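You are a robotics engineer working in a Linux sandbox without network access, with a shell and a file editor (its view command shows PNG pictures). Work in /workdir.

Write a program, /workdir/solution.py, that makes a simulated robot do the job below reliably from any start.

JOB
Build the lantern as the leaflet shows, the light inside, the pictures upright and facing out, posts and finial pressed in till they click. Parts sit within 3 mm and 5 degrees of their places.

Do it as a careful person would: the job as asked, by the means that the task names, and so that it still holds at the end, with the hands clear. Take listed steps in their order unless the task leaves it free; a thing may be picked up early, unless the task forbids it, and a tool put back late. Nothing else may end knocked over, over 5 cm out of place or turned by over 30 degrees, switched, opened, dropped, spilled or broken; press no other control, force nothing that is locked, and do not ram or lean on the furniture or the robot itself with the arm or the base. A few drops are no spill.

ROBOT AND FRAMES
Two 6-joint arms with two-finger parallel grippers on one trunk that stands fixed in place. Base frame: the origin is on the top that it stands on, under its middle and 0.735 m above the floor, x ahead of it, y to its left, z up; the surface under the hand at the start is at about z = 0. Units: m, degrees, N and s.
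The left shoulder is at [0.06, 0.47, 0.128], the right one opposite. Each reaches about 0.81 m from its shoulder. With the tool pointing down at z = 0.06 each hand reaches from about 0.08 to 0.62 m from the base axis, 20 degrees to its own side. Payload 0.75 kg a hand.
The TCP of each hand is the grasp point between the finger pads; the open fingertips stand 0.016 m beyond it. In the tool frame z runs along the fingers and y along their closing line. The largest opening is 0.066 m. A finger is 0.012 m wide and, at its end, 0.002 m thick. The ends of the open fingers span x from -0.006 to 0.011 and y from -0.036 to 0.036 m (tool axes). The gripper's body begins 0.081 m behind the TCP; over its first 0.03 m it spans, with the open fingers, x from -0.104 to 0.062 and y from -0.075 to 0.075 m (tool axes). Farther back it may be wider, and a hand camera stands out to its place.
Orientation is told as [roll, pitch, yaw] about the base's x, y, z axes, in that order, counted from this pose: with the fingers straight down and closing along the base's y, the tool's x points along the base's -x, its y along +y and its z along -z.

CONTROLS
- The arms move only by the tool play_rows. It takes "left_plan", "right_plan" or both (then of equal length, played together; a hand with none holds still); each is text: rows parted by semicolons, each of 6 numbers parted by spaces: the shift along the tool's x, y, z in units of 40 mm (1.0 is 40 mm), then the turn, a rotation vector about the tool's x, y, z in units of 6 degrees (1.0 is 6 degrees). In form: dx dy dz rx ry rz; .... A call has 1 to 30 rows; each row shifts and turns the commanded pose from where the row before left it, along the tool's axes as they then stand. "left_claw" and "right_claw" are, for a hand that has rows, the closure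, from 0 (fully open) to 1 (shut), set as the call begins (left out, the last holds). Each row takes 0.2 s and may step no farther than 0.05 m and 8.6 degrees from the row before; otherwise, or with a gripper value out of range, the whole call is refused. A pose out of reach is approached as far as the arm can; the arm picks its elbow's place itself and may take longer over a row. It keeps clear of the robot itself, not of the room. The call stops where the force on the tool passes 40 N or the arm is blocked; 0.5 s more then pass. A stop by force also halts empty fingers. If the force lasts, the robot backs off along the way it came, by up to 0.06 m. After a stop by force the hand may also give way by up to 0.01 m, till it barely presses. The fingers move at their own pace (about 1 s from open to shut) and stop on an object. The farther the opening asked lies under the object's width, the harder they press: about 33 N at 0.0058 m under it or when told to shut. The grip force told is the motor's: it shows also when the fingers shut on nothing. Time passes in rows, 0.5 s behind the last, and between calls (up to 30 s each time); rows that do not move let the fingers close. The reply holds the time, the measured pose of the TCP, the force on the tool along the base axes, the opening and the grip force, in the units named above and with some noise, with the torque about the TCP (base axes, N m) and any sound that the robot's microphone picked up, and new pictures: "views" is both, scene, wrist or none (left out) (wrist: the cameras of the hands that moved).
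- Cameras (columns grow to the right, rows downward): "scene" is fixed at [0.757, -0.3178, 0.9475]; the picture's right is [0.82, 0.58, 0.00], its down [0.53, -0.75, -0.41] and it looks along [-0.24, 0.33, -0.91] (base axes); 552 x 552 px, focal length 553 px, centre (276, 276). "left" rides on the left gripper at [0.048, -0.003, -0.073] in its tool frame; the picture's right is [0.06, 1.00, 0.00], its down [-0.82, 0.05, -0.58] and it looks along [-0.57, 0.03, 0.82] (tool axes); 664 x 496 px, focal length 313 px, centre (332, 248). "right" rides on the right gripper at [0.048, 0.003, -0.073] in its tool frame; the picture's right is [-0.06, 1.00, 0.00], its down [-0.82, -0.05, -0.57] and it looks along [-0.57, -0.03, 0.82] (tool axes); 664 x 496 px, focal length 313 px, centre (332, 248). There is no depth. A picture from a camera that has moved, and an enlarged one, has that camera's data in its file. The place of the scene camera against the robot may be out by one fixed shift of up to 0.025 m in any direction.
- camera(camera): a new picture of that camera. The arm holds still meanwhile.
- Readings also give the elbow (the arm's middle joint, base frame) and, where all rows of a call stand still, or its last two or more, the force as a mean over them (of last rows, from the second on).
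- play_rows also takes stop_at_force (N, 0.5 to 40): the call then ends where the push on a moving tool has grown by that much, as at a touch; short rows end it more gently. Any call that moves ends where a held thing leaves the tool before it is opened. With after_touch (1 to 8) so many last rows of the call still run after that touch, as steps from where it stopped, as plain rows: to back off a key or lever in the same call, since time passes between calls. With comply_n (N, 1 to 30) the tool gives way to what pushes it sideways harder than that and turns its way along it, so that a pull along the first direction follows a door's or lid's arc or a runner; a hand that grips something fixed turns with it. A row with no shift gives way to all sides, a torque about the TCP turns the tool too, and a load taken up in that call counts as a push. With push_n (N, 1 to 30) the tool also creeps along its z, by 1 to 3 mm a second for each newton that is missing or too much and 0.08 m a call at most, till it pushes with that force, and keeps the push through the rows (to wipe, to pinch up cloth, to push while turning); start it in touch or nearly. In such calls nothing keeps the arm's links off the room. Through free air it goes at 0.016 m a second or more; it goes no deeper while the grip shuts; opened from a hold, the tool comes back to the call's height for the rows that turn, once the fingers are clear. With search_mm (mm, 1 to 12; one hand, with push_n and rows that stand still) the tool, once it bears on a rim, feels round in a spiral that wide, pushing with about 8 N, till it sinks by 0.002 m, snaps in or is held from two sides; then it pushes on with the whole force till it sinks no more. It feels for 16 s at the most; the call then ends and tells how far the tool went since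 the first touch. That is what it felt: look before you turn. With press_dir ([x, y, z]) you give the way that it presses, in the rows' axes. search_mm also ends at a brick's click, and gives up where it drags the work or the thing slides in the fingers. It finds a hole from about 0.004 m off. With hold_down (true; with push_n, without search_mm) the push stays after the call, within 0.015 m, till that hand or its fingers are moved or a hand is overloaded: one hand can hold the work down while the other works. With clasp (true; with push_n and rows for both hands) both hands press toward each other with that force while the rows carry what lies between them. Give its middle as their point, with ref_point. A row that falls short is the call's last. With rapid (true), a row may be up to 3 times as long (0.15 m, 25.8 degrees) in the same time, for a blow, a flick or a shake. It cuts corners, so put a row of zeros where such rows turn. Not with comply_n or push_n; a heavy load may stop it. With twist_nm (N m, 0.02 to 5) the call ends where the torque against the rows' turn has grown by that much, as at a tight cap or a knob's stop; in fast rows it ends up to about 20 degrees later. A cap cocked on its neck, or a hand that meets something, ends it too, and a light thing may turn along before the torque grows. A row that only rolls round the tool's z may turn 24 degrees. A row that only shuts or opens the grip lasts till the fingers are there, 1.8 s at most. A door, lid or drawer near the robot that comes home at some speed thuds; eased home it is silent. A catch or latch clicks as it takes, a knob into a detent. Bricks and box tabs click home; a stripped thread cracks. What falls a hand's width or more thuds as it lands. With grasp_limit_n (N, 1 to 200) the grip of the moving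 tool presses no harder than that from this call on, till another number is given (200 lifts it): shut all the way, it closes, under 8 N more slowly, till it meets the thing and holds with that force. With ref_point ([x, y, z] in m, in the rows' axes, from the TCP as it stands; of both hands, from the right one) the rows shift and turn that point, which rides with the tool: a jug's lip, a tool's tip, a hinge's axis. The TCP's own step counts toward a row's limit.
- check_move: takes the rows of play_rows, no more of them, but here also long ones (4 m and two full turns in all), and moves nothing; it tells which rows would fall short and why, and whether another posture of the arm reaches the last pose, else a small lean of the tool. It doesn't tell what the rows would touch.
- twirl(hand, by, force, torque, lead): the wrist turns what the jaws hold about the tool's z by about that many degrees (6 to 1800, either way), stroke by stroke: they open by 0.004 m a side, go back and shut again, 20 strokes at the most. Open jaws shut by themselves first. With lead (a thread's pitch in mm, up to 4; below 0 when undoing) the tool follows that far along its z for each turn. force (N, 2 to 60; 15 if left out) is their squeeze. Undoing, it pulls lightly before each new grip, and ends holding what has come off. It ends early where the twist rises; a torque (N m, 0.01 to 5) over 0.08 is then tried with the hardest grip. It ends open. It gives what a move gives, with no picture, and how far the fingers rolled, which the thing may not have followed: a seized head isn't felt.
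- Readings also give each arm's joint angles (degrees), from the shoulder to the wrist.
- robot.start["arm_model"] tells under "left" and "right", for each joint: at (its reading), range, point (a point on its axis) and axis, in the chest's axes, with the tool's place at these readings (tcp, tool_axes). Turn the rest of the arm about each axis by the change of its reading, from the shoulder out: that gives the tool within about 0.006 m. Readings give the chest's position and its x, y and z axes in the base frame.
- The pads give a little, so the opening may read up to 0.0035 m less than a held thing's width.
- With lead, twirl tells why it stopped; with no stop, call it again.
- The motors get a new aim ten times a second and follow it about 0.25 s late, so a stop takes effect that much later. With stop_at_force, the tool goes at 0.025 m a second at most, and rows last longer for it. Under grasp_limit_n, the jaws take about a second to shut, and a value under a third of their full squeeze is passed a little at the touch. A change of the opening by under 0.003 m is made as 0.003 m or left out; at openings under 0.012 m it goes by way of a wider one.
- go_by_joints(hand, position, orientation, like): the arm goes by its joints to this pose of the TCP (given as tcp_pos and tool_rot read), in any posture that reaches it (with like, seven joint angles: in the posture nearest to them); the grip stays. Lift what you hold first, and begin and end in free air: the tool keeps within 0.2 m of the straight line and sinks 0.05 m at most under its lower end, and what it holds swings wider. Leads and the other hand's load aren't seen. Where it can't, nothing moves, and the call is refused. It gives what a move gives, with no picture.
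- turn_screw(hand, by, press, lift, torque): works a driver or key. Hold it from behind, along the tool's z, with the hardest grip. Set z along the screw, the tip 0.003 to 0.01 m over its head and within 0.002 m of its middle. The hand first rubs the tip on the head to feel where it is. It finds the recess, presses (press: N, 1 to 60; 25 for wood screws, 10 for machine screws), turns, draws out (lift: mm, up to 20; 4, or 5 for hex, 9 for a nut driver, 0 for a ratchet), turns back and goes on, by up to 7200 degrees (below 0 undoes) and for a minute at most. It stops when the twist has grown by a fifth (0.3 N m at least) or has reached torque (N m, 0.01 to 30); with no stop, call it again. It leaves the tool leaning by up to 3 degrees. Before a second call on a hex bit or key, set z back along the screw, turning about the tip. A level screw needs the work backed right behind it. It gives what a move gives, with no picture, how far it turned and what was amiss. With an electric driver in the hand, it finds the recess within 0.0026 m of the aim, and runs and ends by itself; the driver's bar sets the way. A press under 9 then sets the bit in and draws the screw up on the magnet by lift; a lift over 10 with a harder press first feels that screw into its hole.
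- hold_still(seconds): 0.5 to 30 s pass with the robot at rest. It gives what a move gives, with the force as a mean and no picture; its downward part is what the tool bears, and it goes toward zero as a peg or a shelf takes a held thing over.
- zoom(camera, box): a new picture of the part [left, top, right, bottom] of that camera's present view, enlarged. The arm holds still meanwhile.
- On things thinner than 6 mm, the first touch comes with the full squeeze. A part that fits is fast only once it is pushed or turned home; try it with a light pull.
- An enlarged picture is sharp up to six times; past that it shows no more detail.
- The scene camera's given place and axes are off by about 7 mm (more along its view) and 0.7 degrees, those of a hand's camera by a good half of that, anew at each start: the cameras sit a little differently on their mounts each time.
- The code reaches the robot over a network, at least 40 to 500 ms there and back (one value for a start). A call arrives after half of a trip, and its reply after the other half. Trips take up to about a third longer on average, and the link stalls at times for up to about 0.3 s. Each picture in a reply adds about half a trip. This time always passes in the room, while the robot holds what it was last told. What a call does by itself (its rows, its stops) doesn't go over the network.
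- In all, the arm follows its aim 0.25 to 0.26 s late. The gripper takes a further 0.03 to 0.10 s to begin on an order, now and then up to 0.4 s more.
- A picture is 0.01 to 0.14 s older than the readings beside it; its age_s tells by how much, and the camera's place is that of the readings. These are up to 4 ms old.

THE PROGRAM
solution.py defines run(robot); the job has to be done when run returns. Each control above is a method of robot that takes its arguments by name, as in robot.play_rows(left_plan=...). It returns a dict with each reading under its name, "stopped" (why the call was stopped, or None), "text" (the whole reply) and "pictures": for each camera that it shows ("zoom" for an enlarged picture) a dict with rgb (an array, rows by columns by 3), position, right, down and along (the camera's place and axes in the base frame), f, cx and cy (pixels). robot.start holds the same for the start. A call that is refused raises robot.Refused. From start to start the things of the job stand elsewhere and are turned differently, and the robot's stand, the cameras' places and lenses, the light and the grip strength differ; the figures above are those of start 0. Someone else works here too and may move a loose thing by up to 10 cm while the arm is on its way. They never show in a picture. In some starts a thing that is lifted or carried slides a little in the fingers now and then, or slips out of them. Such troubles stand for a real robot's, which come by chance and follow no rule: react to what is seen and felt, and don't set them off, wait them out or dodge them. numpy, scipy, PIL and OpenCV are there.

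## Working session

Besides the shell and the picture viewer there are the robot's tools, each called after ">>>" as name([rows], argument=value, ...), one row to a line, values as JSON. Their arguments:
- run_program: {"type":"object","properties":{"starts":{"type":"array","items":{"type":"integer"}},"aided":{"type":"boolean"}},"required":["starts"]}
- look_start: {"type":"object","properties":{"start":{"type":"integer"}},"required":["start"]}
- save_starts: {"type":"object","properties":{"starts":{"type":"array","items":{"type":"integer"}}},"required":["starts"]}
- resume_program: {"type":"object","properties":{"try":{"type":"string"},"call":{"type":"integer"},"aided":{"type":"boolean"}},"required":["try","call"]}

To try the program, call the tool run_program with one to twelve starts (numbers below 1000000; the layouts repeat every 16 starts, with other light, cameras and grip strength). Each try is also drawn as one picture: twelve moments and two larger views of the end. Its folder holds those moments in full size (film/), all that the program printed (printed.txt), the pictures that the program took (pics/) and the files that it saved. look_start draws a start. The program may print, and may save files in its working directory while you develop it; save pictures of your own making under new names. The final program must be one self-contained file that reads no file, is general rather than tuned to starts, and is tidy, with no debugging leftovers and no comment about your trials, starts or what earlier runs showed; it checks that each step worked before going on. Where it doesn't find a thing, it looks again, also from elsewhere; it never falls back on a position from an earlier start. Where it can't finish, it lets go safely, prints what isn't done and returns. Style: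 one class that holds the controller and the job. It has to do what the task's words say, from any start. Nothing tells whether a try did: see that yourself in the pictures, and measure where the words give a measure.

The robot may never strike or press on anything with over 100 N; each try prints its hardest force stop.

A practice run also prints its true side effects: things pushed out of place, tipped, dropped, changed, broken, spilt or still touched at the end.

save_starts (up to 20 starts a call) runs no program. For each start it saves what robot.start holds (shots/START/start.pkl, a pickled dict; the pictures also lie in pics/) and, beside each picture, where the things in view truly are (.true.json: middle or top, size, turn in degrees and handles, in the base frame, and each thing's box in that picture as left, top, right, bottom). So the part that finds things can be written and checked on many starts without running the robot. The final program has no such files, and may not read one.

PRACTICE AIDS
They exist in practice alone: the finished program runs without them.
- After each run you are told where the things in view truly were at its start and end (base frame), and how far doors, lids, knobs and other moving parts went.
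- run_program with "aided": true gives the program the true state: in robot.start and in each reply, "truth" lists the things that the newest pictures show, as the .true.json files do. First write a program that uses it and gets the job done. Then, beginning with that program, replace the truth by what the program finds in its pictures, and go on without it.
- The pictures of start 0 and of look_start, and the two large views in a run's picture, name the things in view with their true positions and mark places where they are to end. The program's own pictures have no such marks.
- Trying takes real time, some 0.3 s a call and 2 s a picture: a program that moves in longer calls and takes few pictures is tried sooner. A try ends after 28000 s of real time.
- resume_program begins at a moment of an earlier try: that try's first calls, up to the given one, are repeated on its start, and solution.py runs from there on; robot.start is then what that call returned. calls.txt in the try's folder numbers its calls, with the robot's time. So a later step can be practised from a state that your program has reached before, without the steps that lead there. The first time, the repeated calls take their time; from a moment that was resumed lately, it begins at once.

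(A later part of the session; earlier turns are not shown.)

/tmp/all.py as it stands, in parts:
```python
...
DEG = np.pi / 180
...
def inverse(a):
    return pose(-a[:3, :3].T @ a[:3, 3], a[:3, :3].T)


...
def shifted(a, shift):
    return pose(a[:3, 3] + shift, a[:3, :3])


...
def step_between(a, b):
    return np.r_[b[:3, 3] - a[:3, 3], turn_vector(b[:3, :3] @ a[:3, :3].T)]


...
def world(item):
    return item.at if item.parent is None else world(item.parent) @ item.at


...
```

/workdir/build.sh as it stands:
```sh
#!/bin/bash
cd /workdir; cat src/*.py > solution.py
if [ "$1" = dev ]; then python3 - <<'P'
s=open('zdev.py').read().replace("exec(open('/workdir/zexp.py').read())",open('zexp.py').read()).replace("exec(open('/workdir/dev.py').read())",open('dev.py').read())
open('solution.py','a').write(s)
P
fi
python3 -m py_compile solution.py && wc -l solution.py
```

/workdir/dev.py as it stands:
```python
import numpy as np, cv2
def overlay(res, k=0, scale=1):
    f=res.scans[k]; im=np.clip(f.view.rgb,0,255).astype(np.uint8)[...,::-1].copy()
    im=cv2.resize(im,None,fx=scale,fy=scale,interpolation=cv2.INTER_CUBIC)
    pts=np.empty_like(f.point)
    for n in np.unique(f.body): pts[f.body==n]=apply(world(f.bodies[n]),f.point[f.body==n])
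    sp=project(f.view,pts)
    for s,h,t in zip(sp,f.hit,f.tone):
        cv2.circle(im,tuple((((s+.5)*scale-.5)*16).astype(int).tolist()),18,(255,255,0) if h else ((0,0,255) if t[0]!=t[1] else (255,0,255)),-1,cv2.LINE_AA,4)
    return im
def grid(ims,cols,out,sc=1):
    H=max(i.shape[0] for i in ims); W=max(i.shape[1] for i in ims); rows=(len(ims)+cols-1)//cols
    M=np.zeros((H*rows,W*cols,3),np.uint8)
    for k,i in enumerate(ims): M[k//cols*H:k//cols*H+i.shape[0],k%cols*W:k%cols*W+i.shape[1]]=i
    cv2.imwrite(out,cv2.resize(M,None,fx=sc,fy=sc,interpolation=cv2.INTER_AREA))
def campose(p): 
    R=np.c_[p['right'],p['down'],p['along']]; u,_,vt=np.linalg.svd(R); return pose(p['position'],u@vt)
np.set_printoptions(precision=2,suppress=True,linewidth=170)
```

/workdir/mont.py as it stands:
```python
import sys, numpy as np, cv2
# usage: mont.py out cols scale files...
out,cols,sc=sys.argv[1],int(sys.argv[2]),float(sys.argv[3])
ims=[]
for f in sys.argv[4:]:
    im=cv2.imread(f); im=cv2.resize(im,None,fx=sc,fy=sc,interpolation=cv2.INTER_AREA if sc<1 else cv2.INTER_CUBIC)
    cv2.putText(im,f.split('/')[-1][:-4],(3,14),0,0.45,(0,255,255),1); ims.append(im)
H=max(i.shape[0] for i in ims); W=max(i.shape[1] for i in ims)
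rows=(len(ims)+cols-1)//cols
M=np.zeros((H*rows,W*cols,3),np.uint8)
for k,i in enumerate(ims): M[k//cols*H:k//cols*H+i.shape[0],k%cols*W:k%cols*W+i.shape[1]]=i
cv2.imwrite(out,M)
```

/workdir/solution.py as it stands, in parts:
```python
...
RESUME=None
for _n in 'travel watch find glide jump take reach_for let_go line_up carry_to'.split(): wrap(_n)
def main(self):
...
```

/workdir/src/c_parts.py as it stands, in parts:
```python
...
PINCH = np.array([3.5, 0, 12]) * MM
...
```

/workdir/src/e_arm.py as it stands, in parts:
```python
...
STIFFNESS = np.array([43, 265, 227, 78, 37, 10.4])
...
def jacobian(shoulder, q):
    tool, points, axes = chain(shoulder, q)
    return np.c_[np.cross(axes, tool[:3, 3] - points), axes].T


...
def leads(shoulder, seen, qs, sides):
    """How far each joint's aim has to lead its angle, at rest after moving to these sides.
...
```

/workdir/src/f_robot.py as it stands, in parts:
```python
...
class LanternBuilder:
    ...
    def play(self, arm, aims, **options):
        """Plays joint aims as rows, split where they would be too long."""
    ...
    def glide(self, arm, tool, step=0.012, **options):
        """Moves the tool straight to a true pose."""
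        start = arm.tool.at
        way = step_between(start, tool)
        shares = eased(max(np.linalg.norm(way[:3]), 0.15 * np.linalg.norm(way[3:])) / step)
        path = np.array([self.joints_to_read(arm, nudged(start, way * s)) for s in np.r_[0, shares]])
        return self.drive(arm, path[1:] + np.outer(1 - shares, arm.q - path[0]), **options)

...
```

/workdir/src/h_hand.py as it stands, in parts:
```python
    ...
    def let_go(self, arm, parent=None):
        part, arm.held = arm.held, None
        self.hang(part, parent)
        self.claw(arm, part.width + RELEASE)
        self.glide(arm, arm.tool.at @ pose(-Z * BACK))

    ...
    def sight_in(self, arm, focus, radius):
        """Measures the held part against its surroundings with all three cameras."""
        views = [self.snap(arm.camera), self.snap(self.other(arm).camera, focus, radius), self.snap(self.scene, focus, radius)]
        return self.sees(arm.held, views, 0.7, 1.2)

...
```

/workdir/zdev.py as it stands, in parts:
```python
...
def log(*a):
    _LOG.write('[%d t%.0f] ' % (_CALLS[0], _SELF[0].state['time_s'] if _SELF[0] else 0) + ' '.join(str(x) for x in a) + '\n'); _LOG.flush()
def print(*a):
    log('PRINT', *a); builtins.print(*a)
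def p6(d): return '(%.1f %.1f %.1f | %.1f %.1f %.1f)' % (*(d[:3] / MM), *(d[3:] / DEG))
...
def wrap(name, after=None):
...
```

```bash
cd /workdir && cut -c1-230 runs/014_start3/log.txt | sed -n '/CHECKPOINT survey/,$p'
```

```text
[18 t30] CHECKPOINT survey 18
[18 t30] PRINT plan 3.0041587352752686 2.074998261505302 right [583.0 -72.7 37.4 | z 0.58 0.22 -0.78 y 0.37 -0.93 0.02] None
[18 t30] > take right puck [583.0 -72.7 37.4 | z 0.58 0.22 -0.78 y 0.37 -0.93 0.02]
[18 t30] > reach_for right puck [583.0 -72.7 37.4 | z 0.58 0.22 -0.78 y 0.37 -0.93 0.02]
[18 t30] > travel right [559.8 -81.3 68.8 | z 0.58 0.22 -0.78 y 0.37 -0.93 0.02] right_claw=0
[19 t41]   drive right 26 rows; miss deg [ 0.01 -0.26  0.2  -0.3  -0.04  0.44] mm [ 0.  -0.6  1.8] q [  42.   40.   67.  -20.   42. -148.] F [-1.7 -2.4  3.8]
[19 t41] < travel True
[21 t41] measure #6 right:0.98/255 scene:0.98/242
[21 t41]      right moved (-6.4 1.7 -3.8 | -1.2 1.1 2.3) sd (0.1 0.1 0.1 | 0.1 0.1 0.0)
[21 t41]      scene moved (1.5 -5.3 0.8 | 0.3 0.1 0.0) sd (2.2 2.5 1.0 | 0.1 0.1 0.0)
[21 t41]      puck moved (0.2 -0.2 -1.5 | 0.7 -0.6 0.0) sd (0.2 0.2 0.3 | 0.7 0.7 0.1) sup 0.99/146 [592.4 -69.7 9.8 | z 0.01 0.01 1.00 y -0.37 0.93 -0.01]
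[21 t41] > glide right [575.9 -75.9 45.1 | z 0.59 0.23 -0.78 y 0.37 -0.93 0.01]
[22 t45]   drive right 6 rows; miss deg [ 0.07  0.24 -0.58  0.46  0.14 -0.52] mm [0.3 2.3 0.6] q [  41.   46.   63.  -22.   40. -145.] F [-12.3 -10.7   0.8]
[22 t45] < glide True
[23 t45] measure #7 right:0.98/228
[23 t45]      right moved (-0.6 -1.1 -0.6 | -0.0 0.2 -0.0) sd (0.2 0.2 0.2 | 0.1 0.2 0.1)
[23 t45]      puck moved (0.2 0.1 -0.2 | 0.2 -0.2 0.0) sd (0.2 0.3 0.3 | 0.7 0.6 0.1) sup 0.96/89 [592.6 -69.6 9.6 | z 0.01 0.01 1.00 y -0.37 0.93 -0.01]
[23 t45] > glide right [583.1 -73.2 35.6 | z 0.59 0.23 -0.77 y 0.37 -0.93 0.01]
[24 t48]   drive right 5 rows; miss deg [-0.08 -0.15  0.14  0.5   0.18 -0.35] mm [-0.7 -0.8  0.1] q [  40.   48.   61.  -22.   39. -145.] F [-13.  -11.    1.8]
[24 t48] < glide True
[25 t49]   drive right 2 rows; miss deg [-0.   -0.07  0.12 -0.97 -0.47  1.3 ] mm [ 1.9 -0.4  1.6] q [  40.   48.   61.  -23.   38. -144.] F [-9.5 -6.9  1.9]
[26 t50]   drive right 2 rows; miss deg [-0.01 -0.05  0.07  0.03 -0.38  0.42] mm [0.5 0.8 0.8] q [  40.   48.   61.  -22.   38. -144.] F [-7.2 -5.7  1.3]
[27 t52]   drive right 2 rows; miss deg [ 0.    0.09 -0.06 -0.1   0.02  0.05] mm [ 0.2 -0.1 -0.6] q [  40.   48.   61.  -22.   39. -145.] F [-2.  -0.4  2. ]
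[27 t52]   settled right (0.2 -0.1 -0.4 | 0.2 -0.0 0.2)
[27 t52] < reach_for True
[28 t54] CALL play_rows None {'left_mean force': [-2.23, 1.32, -0.08], 'right_mean force': [-6.74, -5.42, 1.91]} []
[28 t54]   claw right 0.0 -> 42.6 32.8
[28 t54] > glide right [583.2 -74.2 69.7 | z 0.59 0.23 -0.77 y 0.37 -0.93 0.01] step=0.008
[29 t57]   drive right 8 rows; miss deg [ 0.02  0.47  0.69  0.2   0.07 -0.49] mm [ -3.2  -1.9 -10.5] q [  40.   46.   59.  -19.   44. -148.] F [ 0.4  0.5 -6.9]
[29 t57] < glide True
[30 t57] measure #8 right:0.92/202
[30 t57]      right moved (0.3 -0.1 0.0 | -0.0 0.0 0.0) sd (0.2 0.3 0.3 | 0.2 0.2 0.1)
[30 t57]      puck moved (0.8 -0.0 2.3 | 0.1 -1.7 0.1) sd (0.2 0.3 0.4 | 0.7 0.8 0.6) sup 0.87/94 [591.6 -72.0 32.4 | z 0.05 0.04 1.00 y -0.37 0.93 -0.01]
[30 t57] < take True
[30 t57] > carry_to right [470.7 -70.8 19.0 | z -0.00 -0.00 1.00 y 0.01 1.00 0.00] 0.03
[30 t57] > watch left [470.7 -70.8  29. ] [[457.1 -70.7 44.9 | z 0.66 -0.00 -0.75 y -0.00 -1.00 0.00],[457.1 -70.7 74.9 | z 0.66 -0.00 -0.75 y -0.00 -1.00 0.00],[430.6 -70.5 74.9 | z 0.66 -0.00 -0.75 y -0.00 -1.00 0.00]]
[30 t57] > travel left [533.7 154.1 164.3 | z -0.19 -0.72 -0.67 y 0.97 -0.26 0.00]
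[31 t61]   drive left 12 rows; miss deg [ 0.24 -0.26  0.29  0.08  0.09  0.18] mm [0.1 2.5 0.7] q [-18.  39.  55. -49.  84.  93.] F [-17.    5.3  -3.7]
[31 t61] < travel True
[33 t62] measure #9 left:0.91/280
[33 t62]      left moved (0.5 -0.9 0.1 | 0.7 0.4 -0.4) sd (0.1 0.3 0.2 | 0.1 0.1 0.1)
[33 t62]      right moved (0.0 0.0 0.4 | 0.0 -0.0 0.0) sd (0.5 0.8 0.6 | 0.2 0.2 0.2)
[33 t62] < watch True
[33 t62] > travel right [457.1 -70.7 74.9 | z 0.66 -0.00 -0.75 y -0.00 -1.00 0.00]
[34 t68]   drive right 19 rows; miss deg [-0.06  0.2  -0.09  0.27 -0.32 -0.12] mm [ 0.1  1.  -1.8] q [ 56.  34.  80. -45.  54. -98.] F [ 9.9 12.2 -2.1]
[34 t68] < travel True
[34 t68] < carry_to [470.7 -70.8 19.0 | z -0.00 -0.00 1.00 y 0.01 1.00 0.00]
[34 t68] > line_up right [470.7 -70.8 34.0 | z -0.00 -0.00 1.00 y 0.01 1.00 0.00] [0. 0. 0.] 0.0006
[37 t68] measure #10 right:0.96/311 left:0.85/510 scene:0.94/247
[37 t68]      left moved (-0.1 -0.4 0.1 | -0.0 -0.1 0.1) sd (0.1 0.1 0.1 | 0.0 0.0 0.0)
[37 t68]      right moved (-2.1 1.9 -0.9 | -0.6 0.9 0.5) sd (0.1 0.1 0.1 | 0.1 0.1 0.0)
[37 t68]      scene moved (-0.1 -2.0 0.7 | 0.1 -0.0 -0.0) sd (1.9 1.9 0.9 | 0.1 0.1 0.0)
[37 t68]      puck moved (1.2 -0.0 -3.4 | 0.2 1.2 0.1) sd (0.1 0.1 0.1 | 0.3 0.4 0.3) sup 0.88/251 [466.8 -67.8 49.4 | z -0.00 0.00 1.00 y -0.01 1.00 -0.00]
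[37 t68]    MISS (3.8 -3.0 -15.4 | 0.2 0.1 -0.6)
[37 t68] > glide right [459.0 -70.7 56.9 | z 0.65 -0.01 -0.76 y -0.00 -1.00 0.01]
[38 t72]   drive right 5 rows; miss deg [ 0.07 -0.03  0.24 -0.2  -0.06  0.34] mm [-0.7 -0.3 -0.8] q [ 55.  35.  81. -46.  52. -95.] F [-0.7 -0.5  2.7]
[38 t72] < glide True
[39 t74]   drive right 2 rows; miss deg [ 0.    0.13 -0.13  0.27  0.32 -0.12] mm [-0.5 -0.6 -1.1] q [ 55.  35.  81. -46.  52. -95.] F [-3.3 -3.6  2.4]
[40 t75]   drive right 2 rows; miss deg [ 0.02 -0.03  0.13 -0.43  0.02  0.18] mm [ 0.4 -0.5  0.3] q [ 55.  35.  81. -47.  52. -95.] F [-1.6 -1.9  3.6]
[41 t76]   drive right 2 rows; miss deg [-0.04  0.06 -0.02 -0.19 -0.11 -0.05] mm [ 0.7  0.1 -0.1] q [ 55.  35.  81. -47.  52. -95.] F [0.  0.1 4.2]
[42 t78]   drive right 2 rows; miss deg [ 0.02  0.08 -0.15  0.23  0.54 -0.1 ] mm [-0.6 -1.1 -0.3] q [ 55.  35.  80. -46.  53. -96.] F [ -7.2 -10.2   0.1]
[43 t79]   drive right 2 rows; miss deg [-0.02  0.04 -0.07  0.2   0.01 -0.22] mm [-0.1  0.1 -0.3] q [ 55.  35.  80. -46.  53. -96.] F [-4.7 -5.5 -0.1]
[43 t79]   settled right (-0.1 0.1 -0.3 | -0.3 0.2 -0.1)
[46 t79] measure #11 right:0.90/299 left:0.88/500 scene:0.94/235
[46 t79]      left moved (-0.1 -0.1 0.0 | -0.0 -0.0 0.0) sd (0.1 0.1 0.1 | 0.0 0.0 0.0)
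[46 t79]      right moved (-0.2 0.0 -0.7 | 0.1 0.1 -0.0) sd (0.1 0.1 0.1 | 0.1 0.1 0.0)
[46 t79]      puck moved (0.7 -0.3 -0.1 | 0.8 1.2 0.7) sd (0.1 0.1 0.1 | 0.3 0.4 0.2) sup 0.86/250 [470.7 -70.3 33.4 | z -0.02 -0.01 1.00 y 0.01 1.00 0.01]
[46 t79]    MISS (-0.1 -0.5 0.6 | -0.8 1.0 0.1)
[47 t83]   drive right 2 rows; miss deg [-0.04  0.08  0.16  0.24 -0.23 -0.11] mm [-0.6 -0.1 -2.1] q [ 55.  36.  79. -45.  54. -98.] F [ -7.8 -10.8   0.4]
[48 t84]   drive right 2 rows; miss deg [ 0.04  0.    0.04  0.01 -0.13 -0.14] mm [-0.3  0.6 -0.2] q [ 55.  36.  79. -45.  54. -98.] F [ -7.1 -10.3   0.6]
[49 t85]   drive right 2 rows; miss deg [-0.01  0.1  -0.29  0.19  0.25 -0.33] mm [0.2 0.2 0.3] q [ 55.  36.  79. -44.  54. -98.] F [-6.7 -9.9  0.6]
[50 t87]   drive right 2 rows; miss deg [-0.05  0.02  0.01 -0.07 -0.2  -0.1 ] mm [ 0.6  0.3 -0.1] q [ 55.  36.  79. -44.  54. -98.] F [-6.6 -9.3  1.5]
[51 t88]   drive right 2 rows; miss deg [-0.02  0.01 -0.04 -0.   -0.2   0.1 ] mm [0.4 0.7 0.1] q [ 55.  36.  79. -44.  54. -98.] F [-3.3 -4.7  1.4]
[51 t88]   settled right (0.4 0.8 -0.0 | -0.1 -0.1 -0.2)
[54 t88] measure #12 right:0.90/298 left:0.87/490 scene:0.91/232
[54 t88]      left moved (-0.2 0.3 -0.3 | -0.0 -0.0 -0.1) sd (0.1 0.2 0.1 | 0.0 0.1 0.0)
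[54 t88]      right moved (-0.2 -0.1 -0.2 | 0.0 0.0 -0.1) sd (0.1 0.1 0.1 | 0.1 0.1 0.0)
[54 t88]      puck moved (0.0 0.0 -0.0 | 0.0 0.2 0.0) sd (0.1 0.1 0.1 | 0.3 0.4 0.2) sup 0.83/252 [470.9 -70.2 33.8 | z -0.00 0.00 1.00 y 0.01 1.00 -0.00]
[54 t88]    MISS (-0.2 -0.7 0.2 | 0.1 0.3 0.3)
[55 t92]   drive right 2 rows; miss deg [-0.03 -0.03  0.05  0.07  0.07  0.24] mm [-0.1 -0.6 -0.2] q [ 55.  36.  79. -44.  54. -98.] F [-4.5 -5.7  1.1]
[56 t94]   drive right 2 rows; miss deg [ 0.05  0.1  -0.31 -0.2   0.53  0.17] mm [ 0.5 -0.4  1. ] q [ 55.  36.  78. -44.  55. -98.] F [ -7.8 -10.2  -0.5]
[57 t95]   drive right 2 rows; miss deg [-0.03 -0.02 -0.03 -0.   -0.2  -0.25] mm [0.4 0.6 0.4] q [ 55.  36.  78. -44.  55. -99.] F [-1.2  0.   2.1]
[58 t96]   drive right 2 rows; miss deg [-0.02 -0.05  0.09 -0.1   0.02 -0.06] mm [ 0.1 -0.5  0.1] q [ 55.  36.  78. -44.  55. -99.] F [-2.8 -4.3  2.2]
[59 t98]   drive right 2 rows; miss deg [ 0.    0.03  0.02 -0.11  0.1  -0.05] mm [ 0.1 -0.5 -0.2] q [ 55.  36.  78. -44.  55. -99.] F [-4.4 -6.4  1.8]
[59 t98]   settled right (0.1 -0.5 -0.0 | -0.6 0.0 -0.3)
[62 t98] measure #13 right:0.92/303 left:0.87/508 scene:0.94/234
[62 t98]      left moved (-0.0 -0.1 0.2 | 0.0 -0.0 0.1) sd (0.1 0.1 0.1 | 0.0 0.0 0.0)
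[62 t98]      right moved (0.1 0.1 -0.2 | 0.0 0.0 -0.0) sd (0.1 0.1 0.1 | 0.1 0.1 0.0)
[62 t98]      puck moved (-0.1 -0.0 0.0 | 0.1 -0.1 0.1) sd (0.1 0.1 0.1 | 0.3 0.4 0.2) sup 0.87/257 [470.8 -71.2 33.6 | z 0.00 0.01 1.00 y 0.01 1.00 -0.01]
[62 t98]    MISS (-0.1 0.4 0.4 | 0.5 -0.1 0.3)
[62 t98] < line_up True
[62 t98] > glide right [459.1 -70.5 42.7 | z 0.63 -0.02 -0.78 y -0.00 -1.00 0.03] step=0.003
[63 t102]   drive right 8 rows; miss deg [ 0.07  0.03 -0.28  0.1   0.42  0.05] mm [-0.1  0.2  1.1] q [ 55.  37.  79. -45.  53. -97.] F [2.3 4.2 5.6]
[63 t102] < glide True
[66 t102] measure #14 right:0.97/283 left:0.86/485 scene:0.85/228
[66 t102]      left moved (-0.1 -0.1 0.1 | 0.0 -0.0 0.0) sd (0.1 0.1 0.1 | 0.0 0.0 0.0)
[66 t102]      right moved (-0.1 -0.0 -0.0 | 0.1 0.0 0.1) sd (0.1 0.1 0.1 | 0.1 0.1 0.1)
[66 t102]      puck moved (-0.8 0.2 0.6 | -0.6 -0.8 -0.5) sd (0.2 0.2 0.2 | 0.5 0.6 0.4) sup 0.84/200 [470.3 -70.9 20.1 | z 0.01 0.01 1.00 y 0.01 1.00 -0.01]
[66 t102] > let_go right base
[67 t106] CALL play_rows None {'left_mean force': [2.61, -1.13, 0.57], 'right_mean force': [2.95, 3.93, 4.89]} []
[67 t106]   claw right 56.0 -> 55.9 0.1
[67 t106] > glide right [437.4 -73.0 73.9 | z 0.63 -0.03 -0.77 y -0.01 -1.00 0.03]
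[68 t108]   drive right 7 rows; miss deg [ 0.18  0.06 -0.17 -0.17  0.43 -0.03] mm [-0.7  0.3  0.7] q [ 57.  32.  82. -45.  56. -96.] F [ 7.3 10.3 -4.3]
[68 t108] < glide True
[68 t108] CHECKPOINT puck 68
[68 t108] PRINT plan 0.2168433666229248 1.4352995566065156 right [477.0 -206.2 94.9 | z 0.00 0.64 -0.77 y 1.00 -0.01 0.00] None
[68 t108] > take right post [477.0 -206.2 94.9 | z 0.00 0.64 -0.77 y 1.00 -0.01 0.00]
[68 t108] > reach_for right post [477.0 -206.2 94.9 | z 0.00 0.64 -0.77 y 1.00 -0.01 0.00]
[68 t108] > travel right [476.8 -232.0 125.6 | z 0.00 0.64 -0.77 y 1.00 -0.01 0.00] right_claw=0.3939
[71 t125]   drive right 41 rows; miss deg [ 0.06  0.05 -0.03 -0.26  0.1   0.25] mm [-0.5 -0.2 -0.8] q [15. 21. 90. 42. 68. 91.] F [0.4 0.9 2.6]
[71 t125] < travel True
[73 t125] measure #15 right:0.89/346 scene:0.87/294
[73 t125]      right moved (1.5 -1.7 -1.0 | -0.5 -0.5 -0.2) sd (0.1 0.1 0.1 | 0.1 0.1 0.0)
[73 t125]      scene moved (3.2 -2.2 -0.8 | 0.1 0.2 -0.0) sd (0.9 1.0 0.5 | 0.1 0.1 0.0)
[73 t125]      post moved (-0.3 -0.4 -1.4 | -0.1 -0.0 0.2) sd (0.2 0.2 0.3 | 0.2 0.2 0.5) sup 0.98/94 [476.7 -196.2 20.6 | z -0.00 0.00 1.00 y 0.00 1.00 -0.00]
[73 t125] > glide right [476.6 -214.1 102.8 | z 0.00 0.64 -0.77 y 1.00 -0.00 0.00]
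[74 t129]   drive right 6 rows; miss deg [ 0.05 -0.1   0.28  0.1  -0.3   0.07] mm [-0.4  0.2 -0.5] q [17. 23. 91. 44. 65. 90.] F [0.6 0.2 2.8]
[74 t129] < glide True
[75 t129] measure #16 right:0.80/340
[75 t129]      right moved (-0.2 -0.1 -0.4 | -0.0 -0.0 0.2) sd (0.1 0.1 0.1 | 0.1 0.1 0.0)
[75 t129]      post moved (-0.0 -0.6 -0.1 | -0.2 0.0 0.1) sd (0.3 0.4 0.6 | 0.3 0.3 0.6) sup 0.98/42 [476.7 -196.8 20.6 | z -0.00 0.01 1.00 y -0.00 1.00 -0.01]
[75 t129] > glide right [476.6 -206.7 93.6 | z 0.00 0.64 -0.77 y 1.00 0.00 0.00]
[76 t132]   drive right 5 rows; miss deg [ 0.12  0.17 -0.17  0.07  0.22  0.17] mm [-0.6  1.2 -0.3] q [18. 25. 90. 44. 64. 90.] F [-10.8  -4.    0.5]
[76 t132] < glide True
[77 t133]   drive right 2 rows; miss deg [ 0.01  0.09  0.03  0.07 -0.11 -0.  ] mm [ 0.1  0.2 -0.8] q [18. 25. 90. 43. 64. 91.] F [-10.9  -4.6  -0.4]
[77 t133]   settled right (0.1 0.3 -0.8 | -0.4 0.3 0.1)
[77 t133] < reach_for True
[78 t135] CALL play_rows None {'left_mean force': [1.23, -0.34, -0.23], 'right_mean force': [-10.63, -4.05, -0.27]} []
[78 t135]   claw right 0.0 -> 15.2 32.7
[78 t135] > glide right [477.0 -206.2 128.0 | z -0.01 0.63 -0.78 y 1.00 0.00 -0.00] step=0.008
[79 t138]   drive right 8 rows; miss deg [-0.   -0.    0.1   0.09  0.05 -0.19] mm [-0.6  0.  -0.3] q [18. 23. 87. 41. 68. 95.] F [ 0.1 -0.8 -5.7]
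[79 t138] < glide True
[80 t138] measure #17 right:0.81/327
[80 t138]      right moved (0.2 -0.6 0.4 | 0.2 -0.0 -0.1) sd (0.1 0.2 0.2 | 0.1 0.1 0.1)
[80 t138]      post moved (0.1 0.0 0.0 | 0.2 -0.2 0.1) sd (0.5 0.4 0.7 | 0.6 0.3 0.5) sup 0.79/47 [476.3 -196.9 55.7 | z 0.00 0.01 1.00 y -0.00 1.00 -0.01]
[80 t138] < take True
[80 t138] > carry_to right [508.9 -33.0 29.0 | z -0.00 -0.00 1.00 y 0.01 1.00 0.00] 0.035
[80 t138] > watch left [508.9 -33.   39. ] [[498.6 -33.0 101.3 | z 0.64 -0.00 -0.77 y -0.00 -1.00 -0.00],[498.6 -33.0 136.3 | z 0.64 -0.00 -0.77 y -0.00 -1.00 -0.00],[473.0 -33.0 132.0 | z 0.64 -0.00 -0.77 y -0.00 -1.00 -0.00]]
[80 t138] < watch True
[80 t138] > travel right [498.6 -33.0 136.3 | z 0.64 -0.00 -0.77 y -0.00 -1.00 -0.00]
[83 t156]   drive right 40 rows; miss deg [ 0.07  0.31 -0.79  0.16  0.76 -0.02] mm [-0.5  0.4  0.8] q [  54.   43.   50.  -35.   69. -114.] F [-10.5 -15.6  -2.8]
[83 t156] < travel True
[83 t156] < carry_to [508.9 -33.0 29.0 | z -0.00 -0.00 1.00 y 1.00 -0.01 0.00]
[83 t156] > line_up right [508.9 -33.0 43.0 | z -0.00 -0.00 1.00 y 1.00 -0.01 0.00] [-0. -0. -9.] 0.0006
[86 t156] measure #18 right:0.90/292 left:0.78/593 scene:0.83/305
[86 t156]      left moved (-0.2 -0.2 1.5 | -0.1 -0.1 -0.0) sd (0.1 0.2 0.2 | 0.0 0.1 0.0)
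[86 t156]      right moved (-1.3 -1.4 -1.1 | 0.2 0.1 0.5) sd (0.1 0.1 0.2 | 0.1 0.1 0.0)
[86 t156]      scene moved (1.4 0.3 -0.6 | -0.2 0.1 -0.1) sd (0.7 1.0 0.5 | 0.0 0.0 0.0)
[86 t156]      post moved (-0.1 0.8 -0.3 | -0.4 -0.1 -0.5) sd (0.2 0.2 0.2 | 0.3 0.1 0.3) sup 0.76/84 [506.7 -34.7 63.8 | z 0.01 0.01 1.00 y 1.00 -0.00 -0.01]
[86 t156]    MISS (2.3 1.7 -20.8 | 0.4 -0.4 -0.2)
[86 t156] > glide right [498.6 -33.0 115.1 | z 0.64 0.01 -0.77 y -0.00 -1.00 -0.01]
[87 t161]   drive right 5 rows; miss deg [ 0.11 -0.06 -0.11 -0.26 -0.11  0.02] mm [0.1 1.2 2. ] q [  54.   44.   53.  -37.   66. -111.] F [-0.2  1.   3.9]
[87 t161] < glide True
[88 t162]   drive right 2 rows; miss deg [-0.02  0.01  0.51 -0.01 -0.41  0.1 ] mm [-0.4 -0.2 -3. ] q [  54.   44.   54.  -37.   65. -111.] F [2.5 4.9 3.1]
[89 t163]   drive right 2 rows; miss deg [-0.04  0.08  0.41 -0.14 -0.32  0.08] mm [ 0.2 -0.6 -2.9] q [  54.   44.   54.  -37.   65. -111.] F [-4.8 -6.7 -0.6]
[90 t165]   drive right 2 rows; miss deg [ 0.03  0.05 -0.44 -0.19  0.38 -0.01] mm [ 0.6 -0.1  2.3] q [  54.   44.   53.  -37.   66. -111.] F [-11.8 -14.5  -1.9]
[91 t166]   drive right 2 rows; miss deg [ 0.01 -0.04 -0.04 -0.07 -0.   -0.01] mm [0.2 0.1 0.8] q [  54.   44.   53.  -37.   66. -111.] F [ -8.6 -11.1  -1.6]
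[92 t168]   drive right 2 rows; miss deg [-0.05  0.22 -0.14  0.05  0.04  0.12] mm [ 0.5 -0.2 -1.7] q [  54.   44.   53.  -37.   66. -111.] F [-10.7 -15.2  -2.4]
[92 t168]   settled right (0.4 -0.2 -1.7 | -0.3 0.1 -0.2)
[95 t168] measure #19 right:0.91/303 left:0.79/568 scene:0.84/286
[95 t168]      left moved (0.0 0.0 0.0 | -0.0 0.0 0.0) sd (0.1 0.1 0.2 | 0.0 0.1 0.0)
[95 t168]      right moved (0.3 -0.4 0.5 | 0.2 -0.1 0.0) sd (0.1 0.1 0.1 | 0.1 0.1 0.0)
[95 t168]      post moved (-0.1 0.4 0.2 | -0.1 -0.0 -0.3) sd (0.2 0.2 0.2 | 0.3 0.1 0.3) sup 0.78/90 [509.8 -33.7 41.6 | z -0.00 0.01 1.00 y 1.00 -0.01 0.00]
[95 t168]    MISS (-0.9 0.8 1.4 | 0.4 0.1 0.0)
[96 t172]   drive right 2 rows; miss deg [ 0.   -0.    0.37 -0.03 -0.37  0.19] mm [-0.2  0.2 -2. ] q [  54.   44.   53.  -36.   66. -111.] F [-6.3 -6.8 -0.7]
[97 t173]   drive right 2 rows; miss deg [ 0.01  0.08  0.21  0.06 -0.13  0.01] mm [-0.4 -0.  -2.1] q [  54.   44.   52.  -36.   66. -111.] F [-6.9 -9.1 -3.5]
[98 t175]   drive right 2 rows; miss deg [-0.01  0.12 -0.48  0.11  0.25 -0.19] mm [0.4 0.5 1.4] q [  54.   44.   52.  -36.   67. -112.] F [ -9.9 -12.7  -2.4]
[99 t176]   drive right 2 rows; miss deg [-0.03 -0.19  0.11  0.04 -0.24 -0.01] mm [0.2 0.3 1.5] q [  54.   44.   52.  -36.   67. -112.] F [-4.9 -5.3  0.8]
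[100 t177]   drive right 2 rows; miss deg [-0.01 -0.07 -0.1   0.02  0.39 -0.36] mm [-0.3 -1.   1.1] q [  54.   44.   52.  -36.   67. -112.] F [-10.6 -12.6  -1.1]
[100 t177]   settled right (-0.3 -1.4 1.0 | -0.7 0.5 -0.1)
[103 t177] measure #20 right:0.91/303 left:0.79/569 scene:0.85/287
[103 t177]      left moved (0.0 -0.0 0.1 | -0.0 0.1 0.0) sd (0.1 0.1 0.2 | 0.0 0.1 0.0)
[103 t177]      right moved (0.2 -0.3 -0.1 | 0.1 -0.0 -0.0) sd (0.1 0.1 0.1 | 0.1 0.1 0.0)
[103 t177]      post moved (-0.1 0.1 -0.0 | -0.3 -0.1 0.1) sd (0.2 0.2 0.2 | 0.3 0.1 0.4) sup 0.79/82 [508.8 -34.6 43.9 | z 0.01 0.01 1.00 y 1.00 -0.01 -0.01]
[103 t177]    MISS (0.2 1.7 -0.9 | 0.7 -0.5 0.3)
[104 t181]   drive right 2 rows; miss deg [-0.01  0.1  -0.16  0.19  0.16  0.04] mm [-0.3  0.1 -0.6] q [  54.   44.   51.  -36.   67. -112.] F [-11.  -15.1  -2.1]
[105 t182]   drive right 2 rows; miss deg [-0.03  0.01  0.04 -0.02 -0.41 -0.2 ] mm [0.7 0.9 0.1] q [  54.   44.   51.  -36.   67. -112.] F [-3.8 -4.6  1.5]
[106 t184]   drive right 2 rows; miss deg [-0.02 -0.    0.09  0.14 -0.4   0.05] mm [ 0.2  1.1 -0.5] q [  54.   44.   52.  -36.   67. -112.] F [-2.3 -4.1 -0.2]
[107 t185]   drive right 2 rows; miss deg [-0.01  0.08 -0.33  0.14  0.51  0.17] mm [-0.3 -0.6  0.5] q [  54.   45.   51.  -36.   68. -112.] F [ -9.9 -14.5  -1.9]
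[108 t186]   drive right 2 rows; miss deg [ 0.03  0.04 -0.13 -0.08 -0.05 -0.23] mm [0.2 0.6 0.6] q [  54.   45.   51.  -36.   67. -113.] F [-10.5 -12.5  -1.4]
[108 t186]   settled right (0.4 0.6 0.8 | -0.6 0.6 -0.0)
[111 t186] measure #21 right:0.90/314 left:0.79/563 scene:0.84/289
[111 t186]      left moved (0.0 -0.0 0.0 | 0.0 0.0 0.0) sd (0.1 0.1 0.2 | 0.0 0.1 0.0)
[111 t186]      right moved (0.1 -0.2 -0.2 | 0.0 -0.0 0.0) sd (0.1 0.1 0.1 | 0.0 0.1 0.0)
[111 t186]      post moved (-0.0 0.1 0.1 | 0.1 0.0 -0.1) sd (0.2 0.2 0.2 | 0.3 0.1 0.3) sup 0.78/89 [509.6 -32.5 43.5 | z 0.01 0.01 1.00 y 1.00 -0.00 -0.01]
[111 t186]    MISS (-0.6 -0.4 -0.5 | 0.6 -0.5 -0.2)
[112 t190]   drive right 2 rows; miss deg [-0.04  0.    0.02 -0.05 -0.26  0.4 ] mm [0.7 0.4 0.1] q [  54.   45.   51.  -36.   67. -112.] F [-1.5 -1.9  2.1]
[113 t192]   drive right 2 rows; miss deg [-0.02  0.03 -0.01  0.01  0.52  0.06] mm [-0.6 -1.7 -0.7] q [  54.   45.   51.  -36.   68. -112.] F [ -9.2 -12.4  -0.2]
[114 t193]   drive right 2 rows; miss deg [ 0.02  0.12 -0.17  0.42  0.   -0.36] mm [-0.8  1.2 -1. ] q [  54.   45.   51.  -35.   68. -113.] F [-5.9 -6.9 -1.1]
[115 t194]   drive right 2 rows; miss deg [-0.04 -0.09  0.19 -0.28 -0.48  0.14] mm [1.2 0.3 0.7] q [  54.   45.   51.  -36.   67. -112.] F [3.1 3.2 2.3]
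[116 t196]   drive right 2 rows; miss deg [ 0.02  0.08 -0.14  0.25  0.16 -0.  ] mm [-0.6  0.4 -0.5] q [  54.   45.   51.  -35.   68. -112.] F [0.9 2.6 2. ]
[116 t196]   settled right (-0.8 0.5 -0.7 | -0.3 1.1 -0.5)
[116 t196] < line_up True
[116 t196] CHECKPOINT post over 116
[116 t196] PRINT real 259 s, cpu 17 s
```

View /workdir/runs/014_start3/film.png

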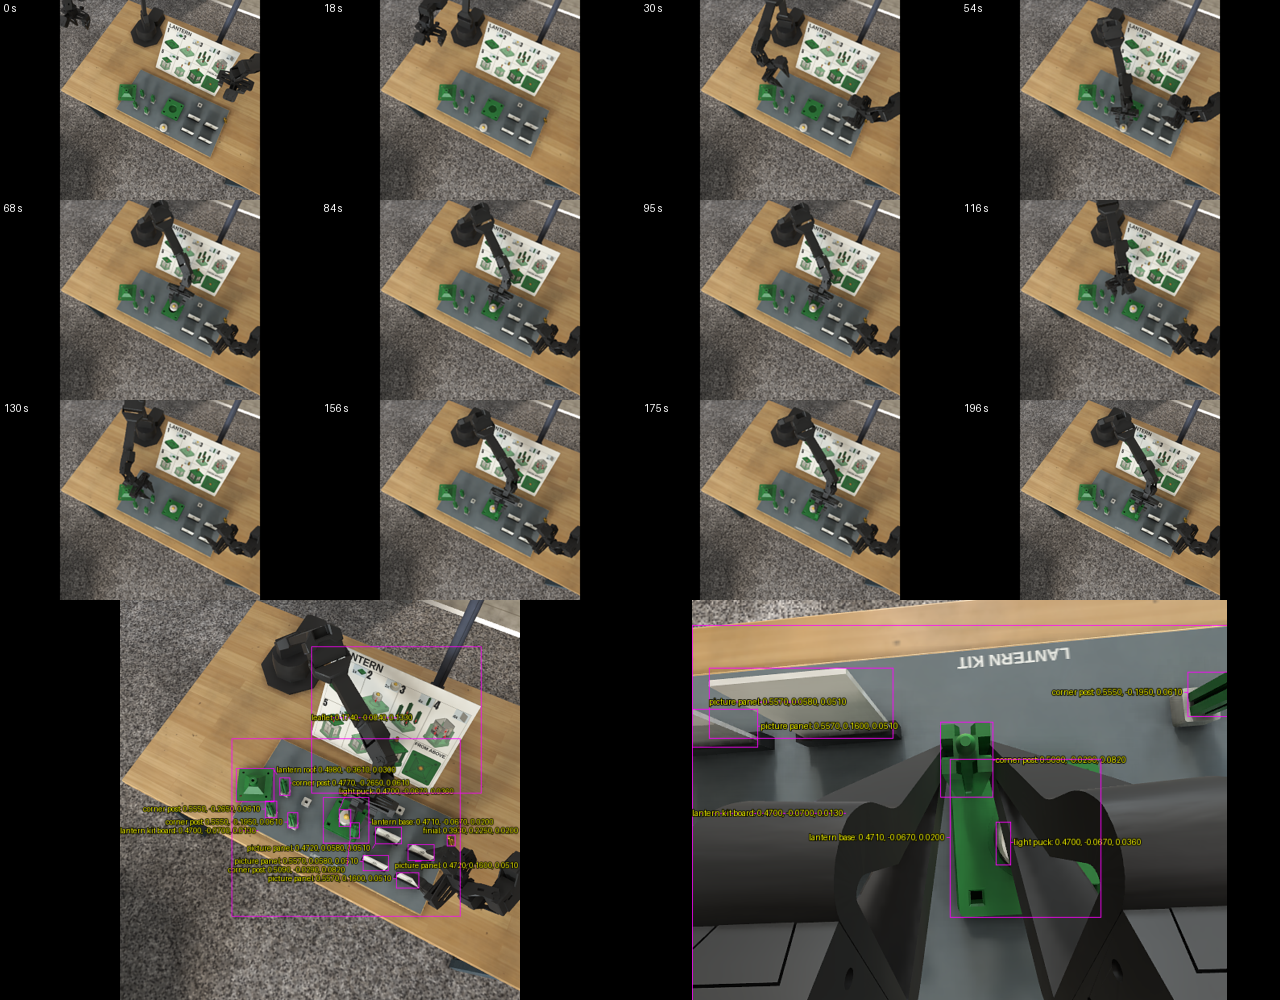

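```bash
cd /workdir && ls runs/014_start3/ov | tr '\n' ' '; python3 mont.py v/a.png 3 0.8 runs/014_start3/ov/013_* runs/014_start3/ov/014_* ; python3 mont.py v/b.png 3 0.8 runs/014_start3/ov/015_* runs/014_start3/ov/017_*  runs/014_start3/ov/021_*
```

```text
001_0_scene_roof.jpg 002_0_scene_puck.jpg 003_0_scene_finial.jpg 004_0_left_m.jpg 005_0_right_m.jpg 006_0_right_m.jpg 006_1_scene_m.jpg 007_0_right_m.jpg 008_0_right_m.jpg 009_0_left_m.jpg 010_0_right_m.jpg 010_1_left_m.jpg 010_2_scene_m.jpg 011_0_right_m.jpg 011_1_left_m.jpg 011_2_scene_m.jpg 012_0_right_m.jpg 012_1_left_m.jpg 012_2_scene_m.jpg 013_0_right_m.jpg 013_1_left_m.jpg 013_2_scene_m.jpg 014_0_right_m.jpg 014_1_left_m.jpg 014_2_scene_m.jpg 015_0_right_m.jpg 015_1_scene_m.jpg 016_0_right_m.jpg 017_0_right_m.jpg 018_0_right_m.jpg 018_1_left_m.jpg 018_2_scene_m.jpg 019_0_right_m.jpg 019_1_left_m.jpg 019_2_scene_m.jpg 020_0_right_m.jpg 020_1_left_m.jpg 020_2_scene_m.jpg 021_0_right_m.jpg 021_1_left_m.jpg 021_2_scene_m.jpg 
```

View /workdir/v/a.png

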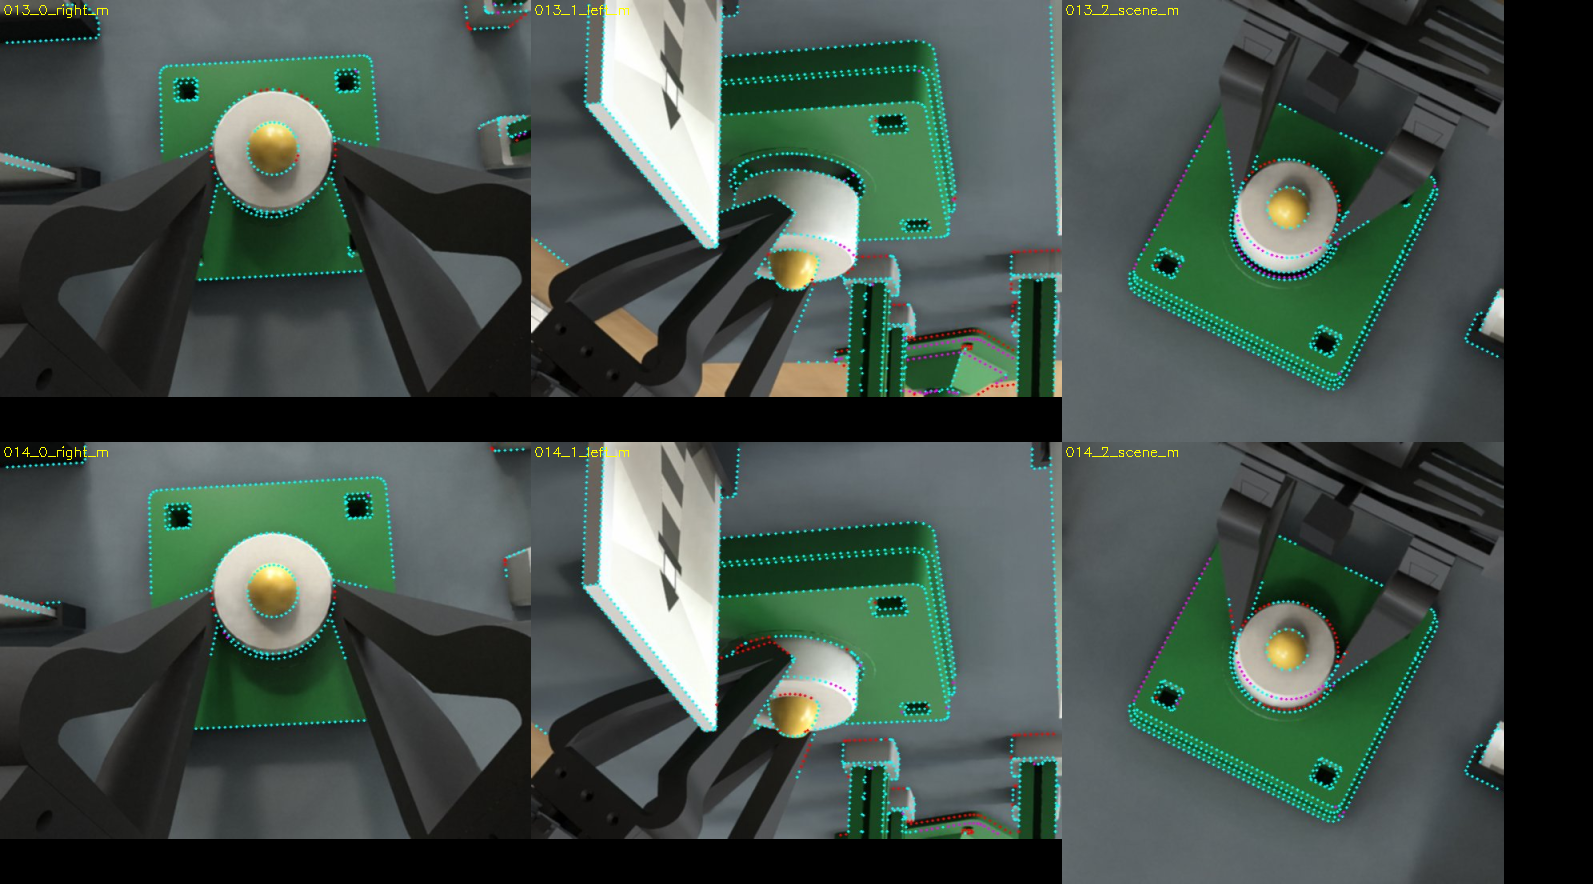

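View /workdir/v/b.png

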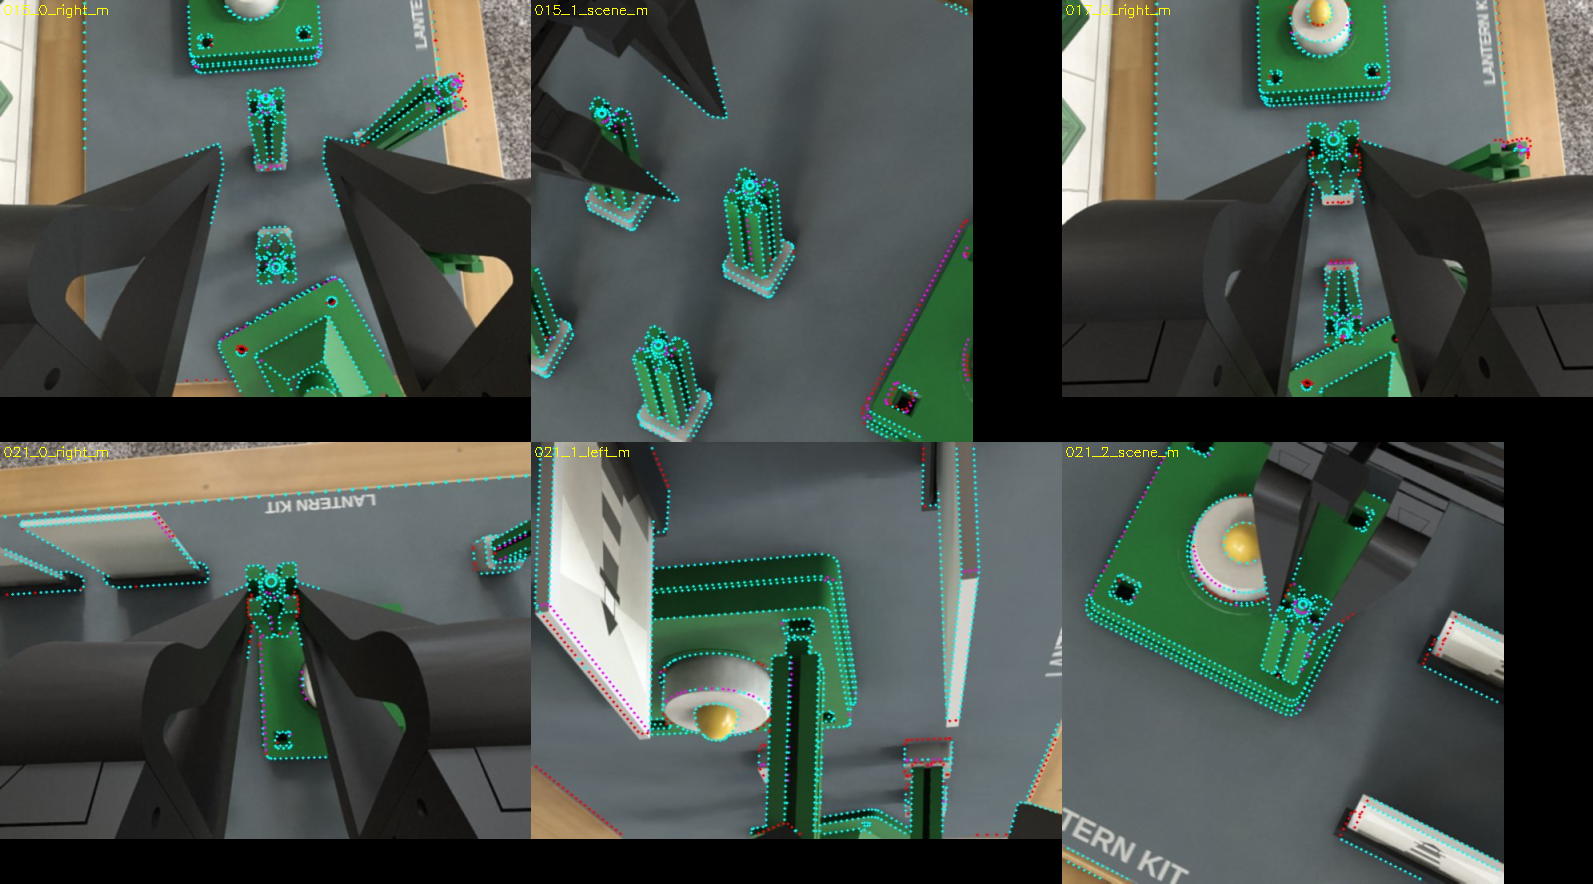

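```bash
cd /workdir && grep CHECKPOINT runs/014_start0/log.txt; python3 - <<'E'
import pickle
S=pickle.load(open('shots/0/start.pkl','rb'))
print({k:v for k,v in S.items() if k.startswith('right')})
E
cat > zexp.py <<'E'
RESUME=('014_start0',118)
for _n in 'travel watch find glide jump take reach_for let_go line_up carry_to'.split(): wrap(_n)
def main(self):
    arm=self.arms[1]; part=arm.held; target=self.T
    def rep(t): log(t,'read',p6(step_between(r0,arm.read)),'post',p6(step_between(target,world(part))),'F',arm.force,'T',self.state['right_wrist_torque'],'gap',arm.gap,'aim-q',((arm.aim-arm.q)/DEG).round(2))
    r0=arm.read; rep('start')
    for h in (.008,.004,.001):
        self.glide(arm,shifted(target,Z*h)@inverse(part.at),step=.002,learn=False); rep(h)
    self.sight_in(arm,target[:3,3]+Z*.03,.08); rep('seen')
    q0=arm.q.copy(); J=jacobian(arm.shoulder,q0); J[:3]+=np.cross(J[3:].T,arm.read[:3,:3]@PINCH).T
    tau=-J[2]; lead=leads(arm.shoulder,arm.rests,[q0],[np.sign(tau)*(np.abs(tau)>.02)])[0]
    log('tau',tau,'lead',lead/DEG)
    for F in range(0,36,3):
        ok=self.play(arm,[q0+lead+F*tau/STIFFNESS]*2); rep('F%d'%F)
        if 'ound' in self.state['text'] or 'lick' in self.state['text']: log(self.state['text'])
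        if not ok: break
        if F%9==0: self.sight_in(arm,target[:3,3]+Z*.03,.08)
    self.play(arm,[arm.aim+(q0+lead-arm.aim)*s for s in (.3,.6,1,1)]); rep('off')
    self.sight_in(arm,target[:3,3]+Z*.03,.08); rep('seen')
    self.let_go(arm,self.base)
E
./build.sh dev
```

```text
[18 t28] CHECKPOINT survey 18
[72 t114] CHECKPOINT puck 72
[118 t173] CHECKPOINT post over 118
{'right_tcp_pos': [0.3289, -0.1236, 0.2221], 'right_tool_rot': [-1.0, 0.7, 0.5], 'right_contact_force': [0.2, 0.1, -0.1], 'right_wrist_torque': [0.0, 0.02, -0.01], 'right_finger_gap': 0.066, 'right_finger_force': 0.0, 'right_joint angles': [52.2, 16.8, 0.0, 68.6, 0.0, 95.9, 51.6], 'right_elbow': [0.1481, -0.356, 0.3979]}
1588 solution.py
```

>>> resume_program(try="014_start0", call=118)

```text
start 0: the program crashed; ended at 174 s after 0 calls; force stops 0; side effects: lantern post2 is still touched; picture: runs/015_start0/film.png
truly, at the start (base frame, m): light puck middle [0.58, -0.067, 0.028], turned 23.0 degrees; picture panel middle [0.557, 0.058, 0.051], turned 90.0 degrees; picture panel middle [0.557, 0.16, 0.051], turned 90.0 degrees; picture panel middle [0.472, 0.058, 0.051], turned 90.0 degrees; picture panel middle [0.472, 0.16, 0.051], turned 90.0 degrees; lantern roof middle [0.389, -0.36, 0.03], turned -33.0 degrees; corner post middle [0.555, -0.195, 0.061], turned 90.0 degrees; corner post middle [0.555, -0.265, 0.061], turned 90.0 degrees; corner post middle [0.477, -0.195, 0.061], turned 90.0 degrees; corner post middle [0.477, -0.265, 0.061], turned 90.0 degrees; finial middle [0.479, 0.244, 0.012], turned 75.0 degrees; leaflet middle [0.2, -0.1, 0.133], turned 90.0 degrees; lantern base middle [0.47, -0.07, 0.02], turned 90.0 degrees; lantern kit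 board middle [0.47, -0.07, 0.013], turned 90.0 degrees
truly, at the end (base frame, m): light puck middle [0.469, -0.069, 0.036], turned 72.0 degrees; picture panel middle [0.557, 0.058, 0.051], turned 90.0 degrees; picture panel middle [0.557, 0.16, 0.051], turned 90.0 degrees; picture panel middle [0.472, 0.058, 0.051], turned 90.0 degrees; picture panel middle [0.472, 0.16, 0.051], turned 90.0 degrees; lantern roof middle [0.389, -0.36, 0.03], turned -33.0 degrees; corner post middle [0.555, -0.195, 0.061], turned 90.0 degrees; corner post middle [0.555, -0.265, 0.061], turned 90.0 degrees; corner post middle [0.508, -0.032, 0.081], turned 91.0 degrees; corner post middle [0.477, -0.265, 0.061], turned 90.0 degrees; finial middle [0.479, 0.245, 0.012], turned 73.0 degrees; lantern base middle [0.47, -0.07, 0.02], turned 90.0 degrees; lantern kit board middle [0.47, -0.07, 0.013], turned 90.0 degrees; leaflet middle [0.2, -0.1, 0.133], turned 90.0 degrees
Traceback (most recent call last):
  File "solution.py", line 1580, in run
    self = B(robot); _SELF[0] = self
  File "solution.py", line 877, in __init__
    self.arms = [new_arm(robot.start, name) for name in HANDS]
                 ~~~~~~~^^^^^^^^^^^^^^^^^^^
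  File "solution.py", line 865, in new_arm
    camera=camera_node(name, start["pictures"][name], tool, (3, 3, 6), 0.4),
                             ~~~~~~~~~~~~~~~~~^^^^^^
KeyError: 'left'
```

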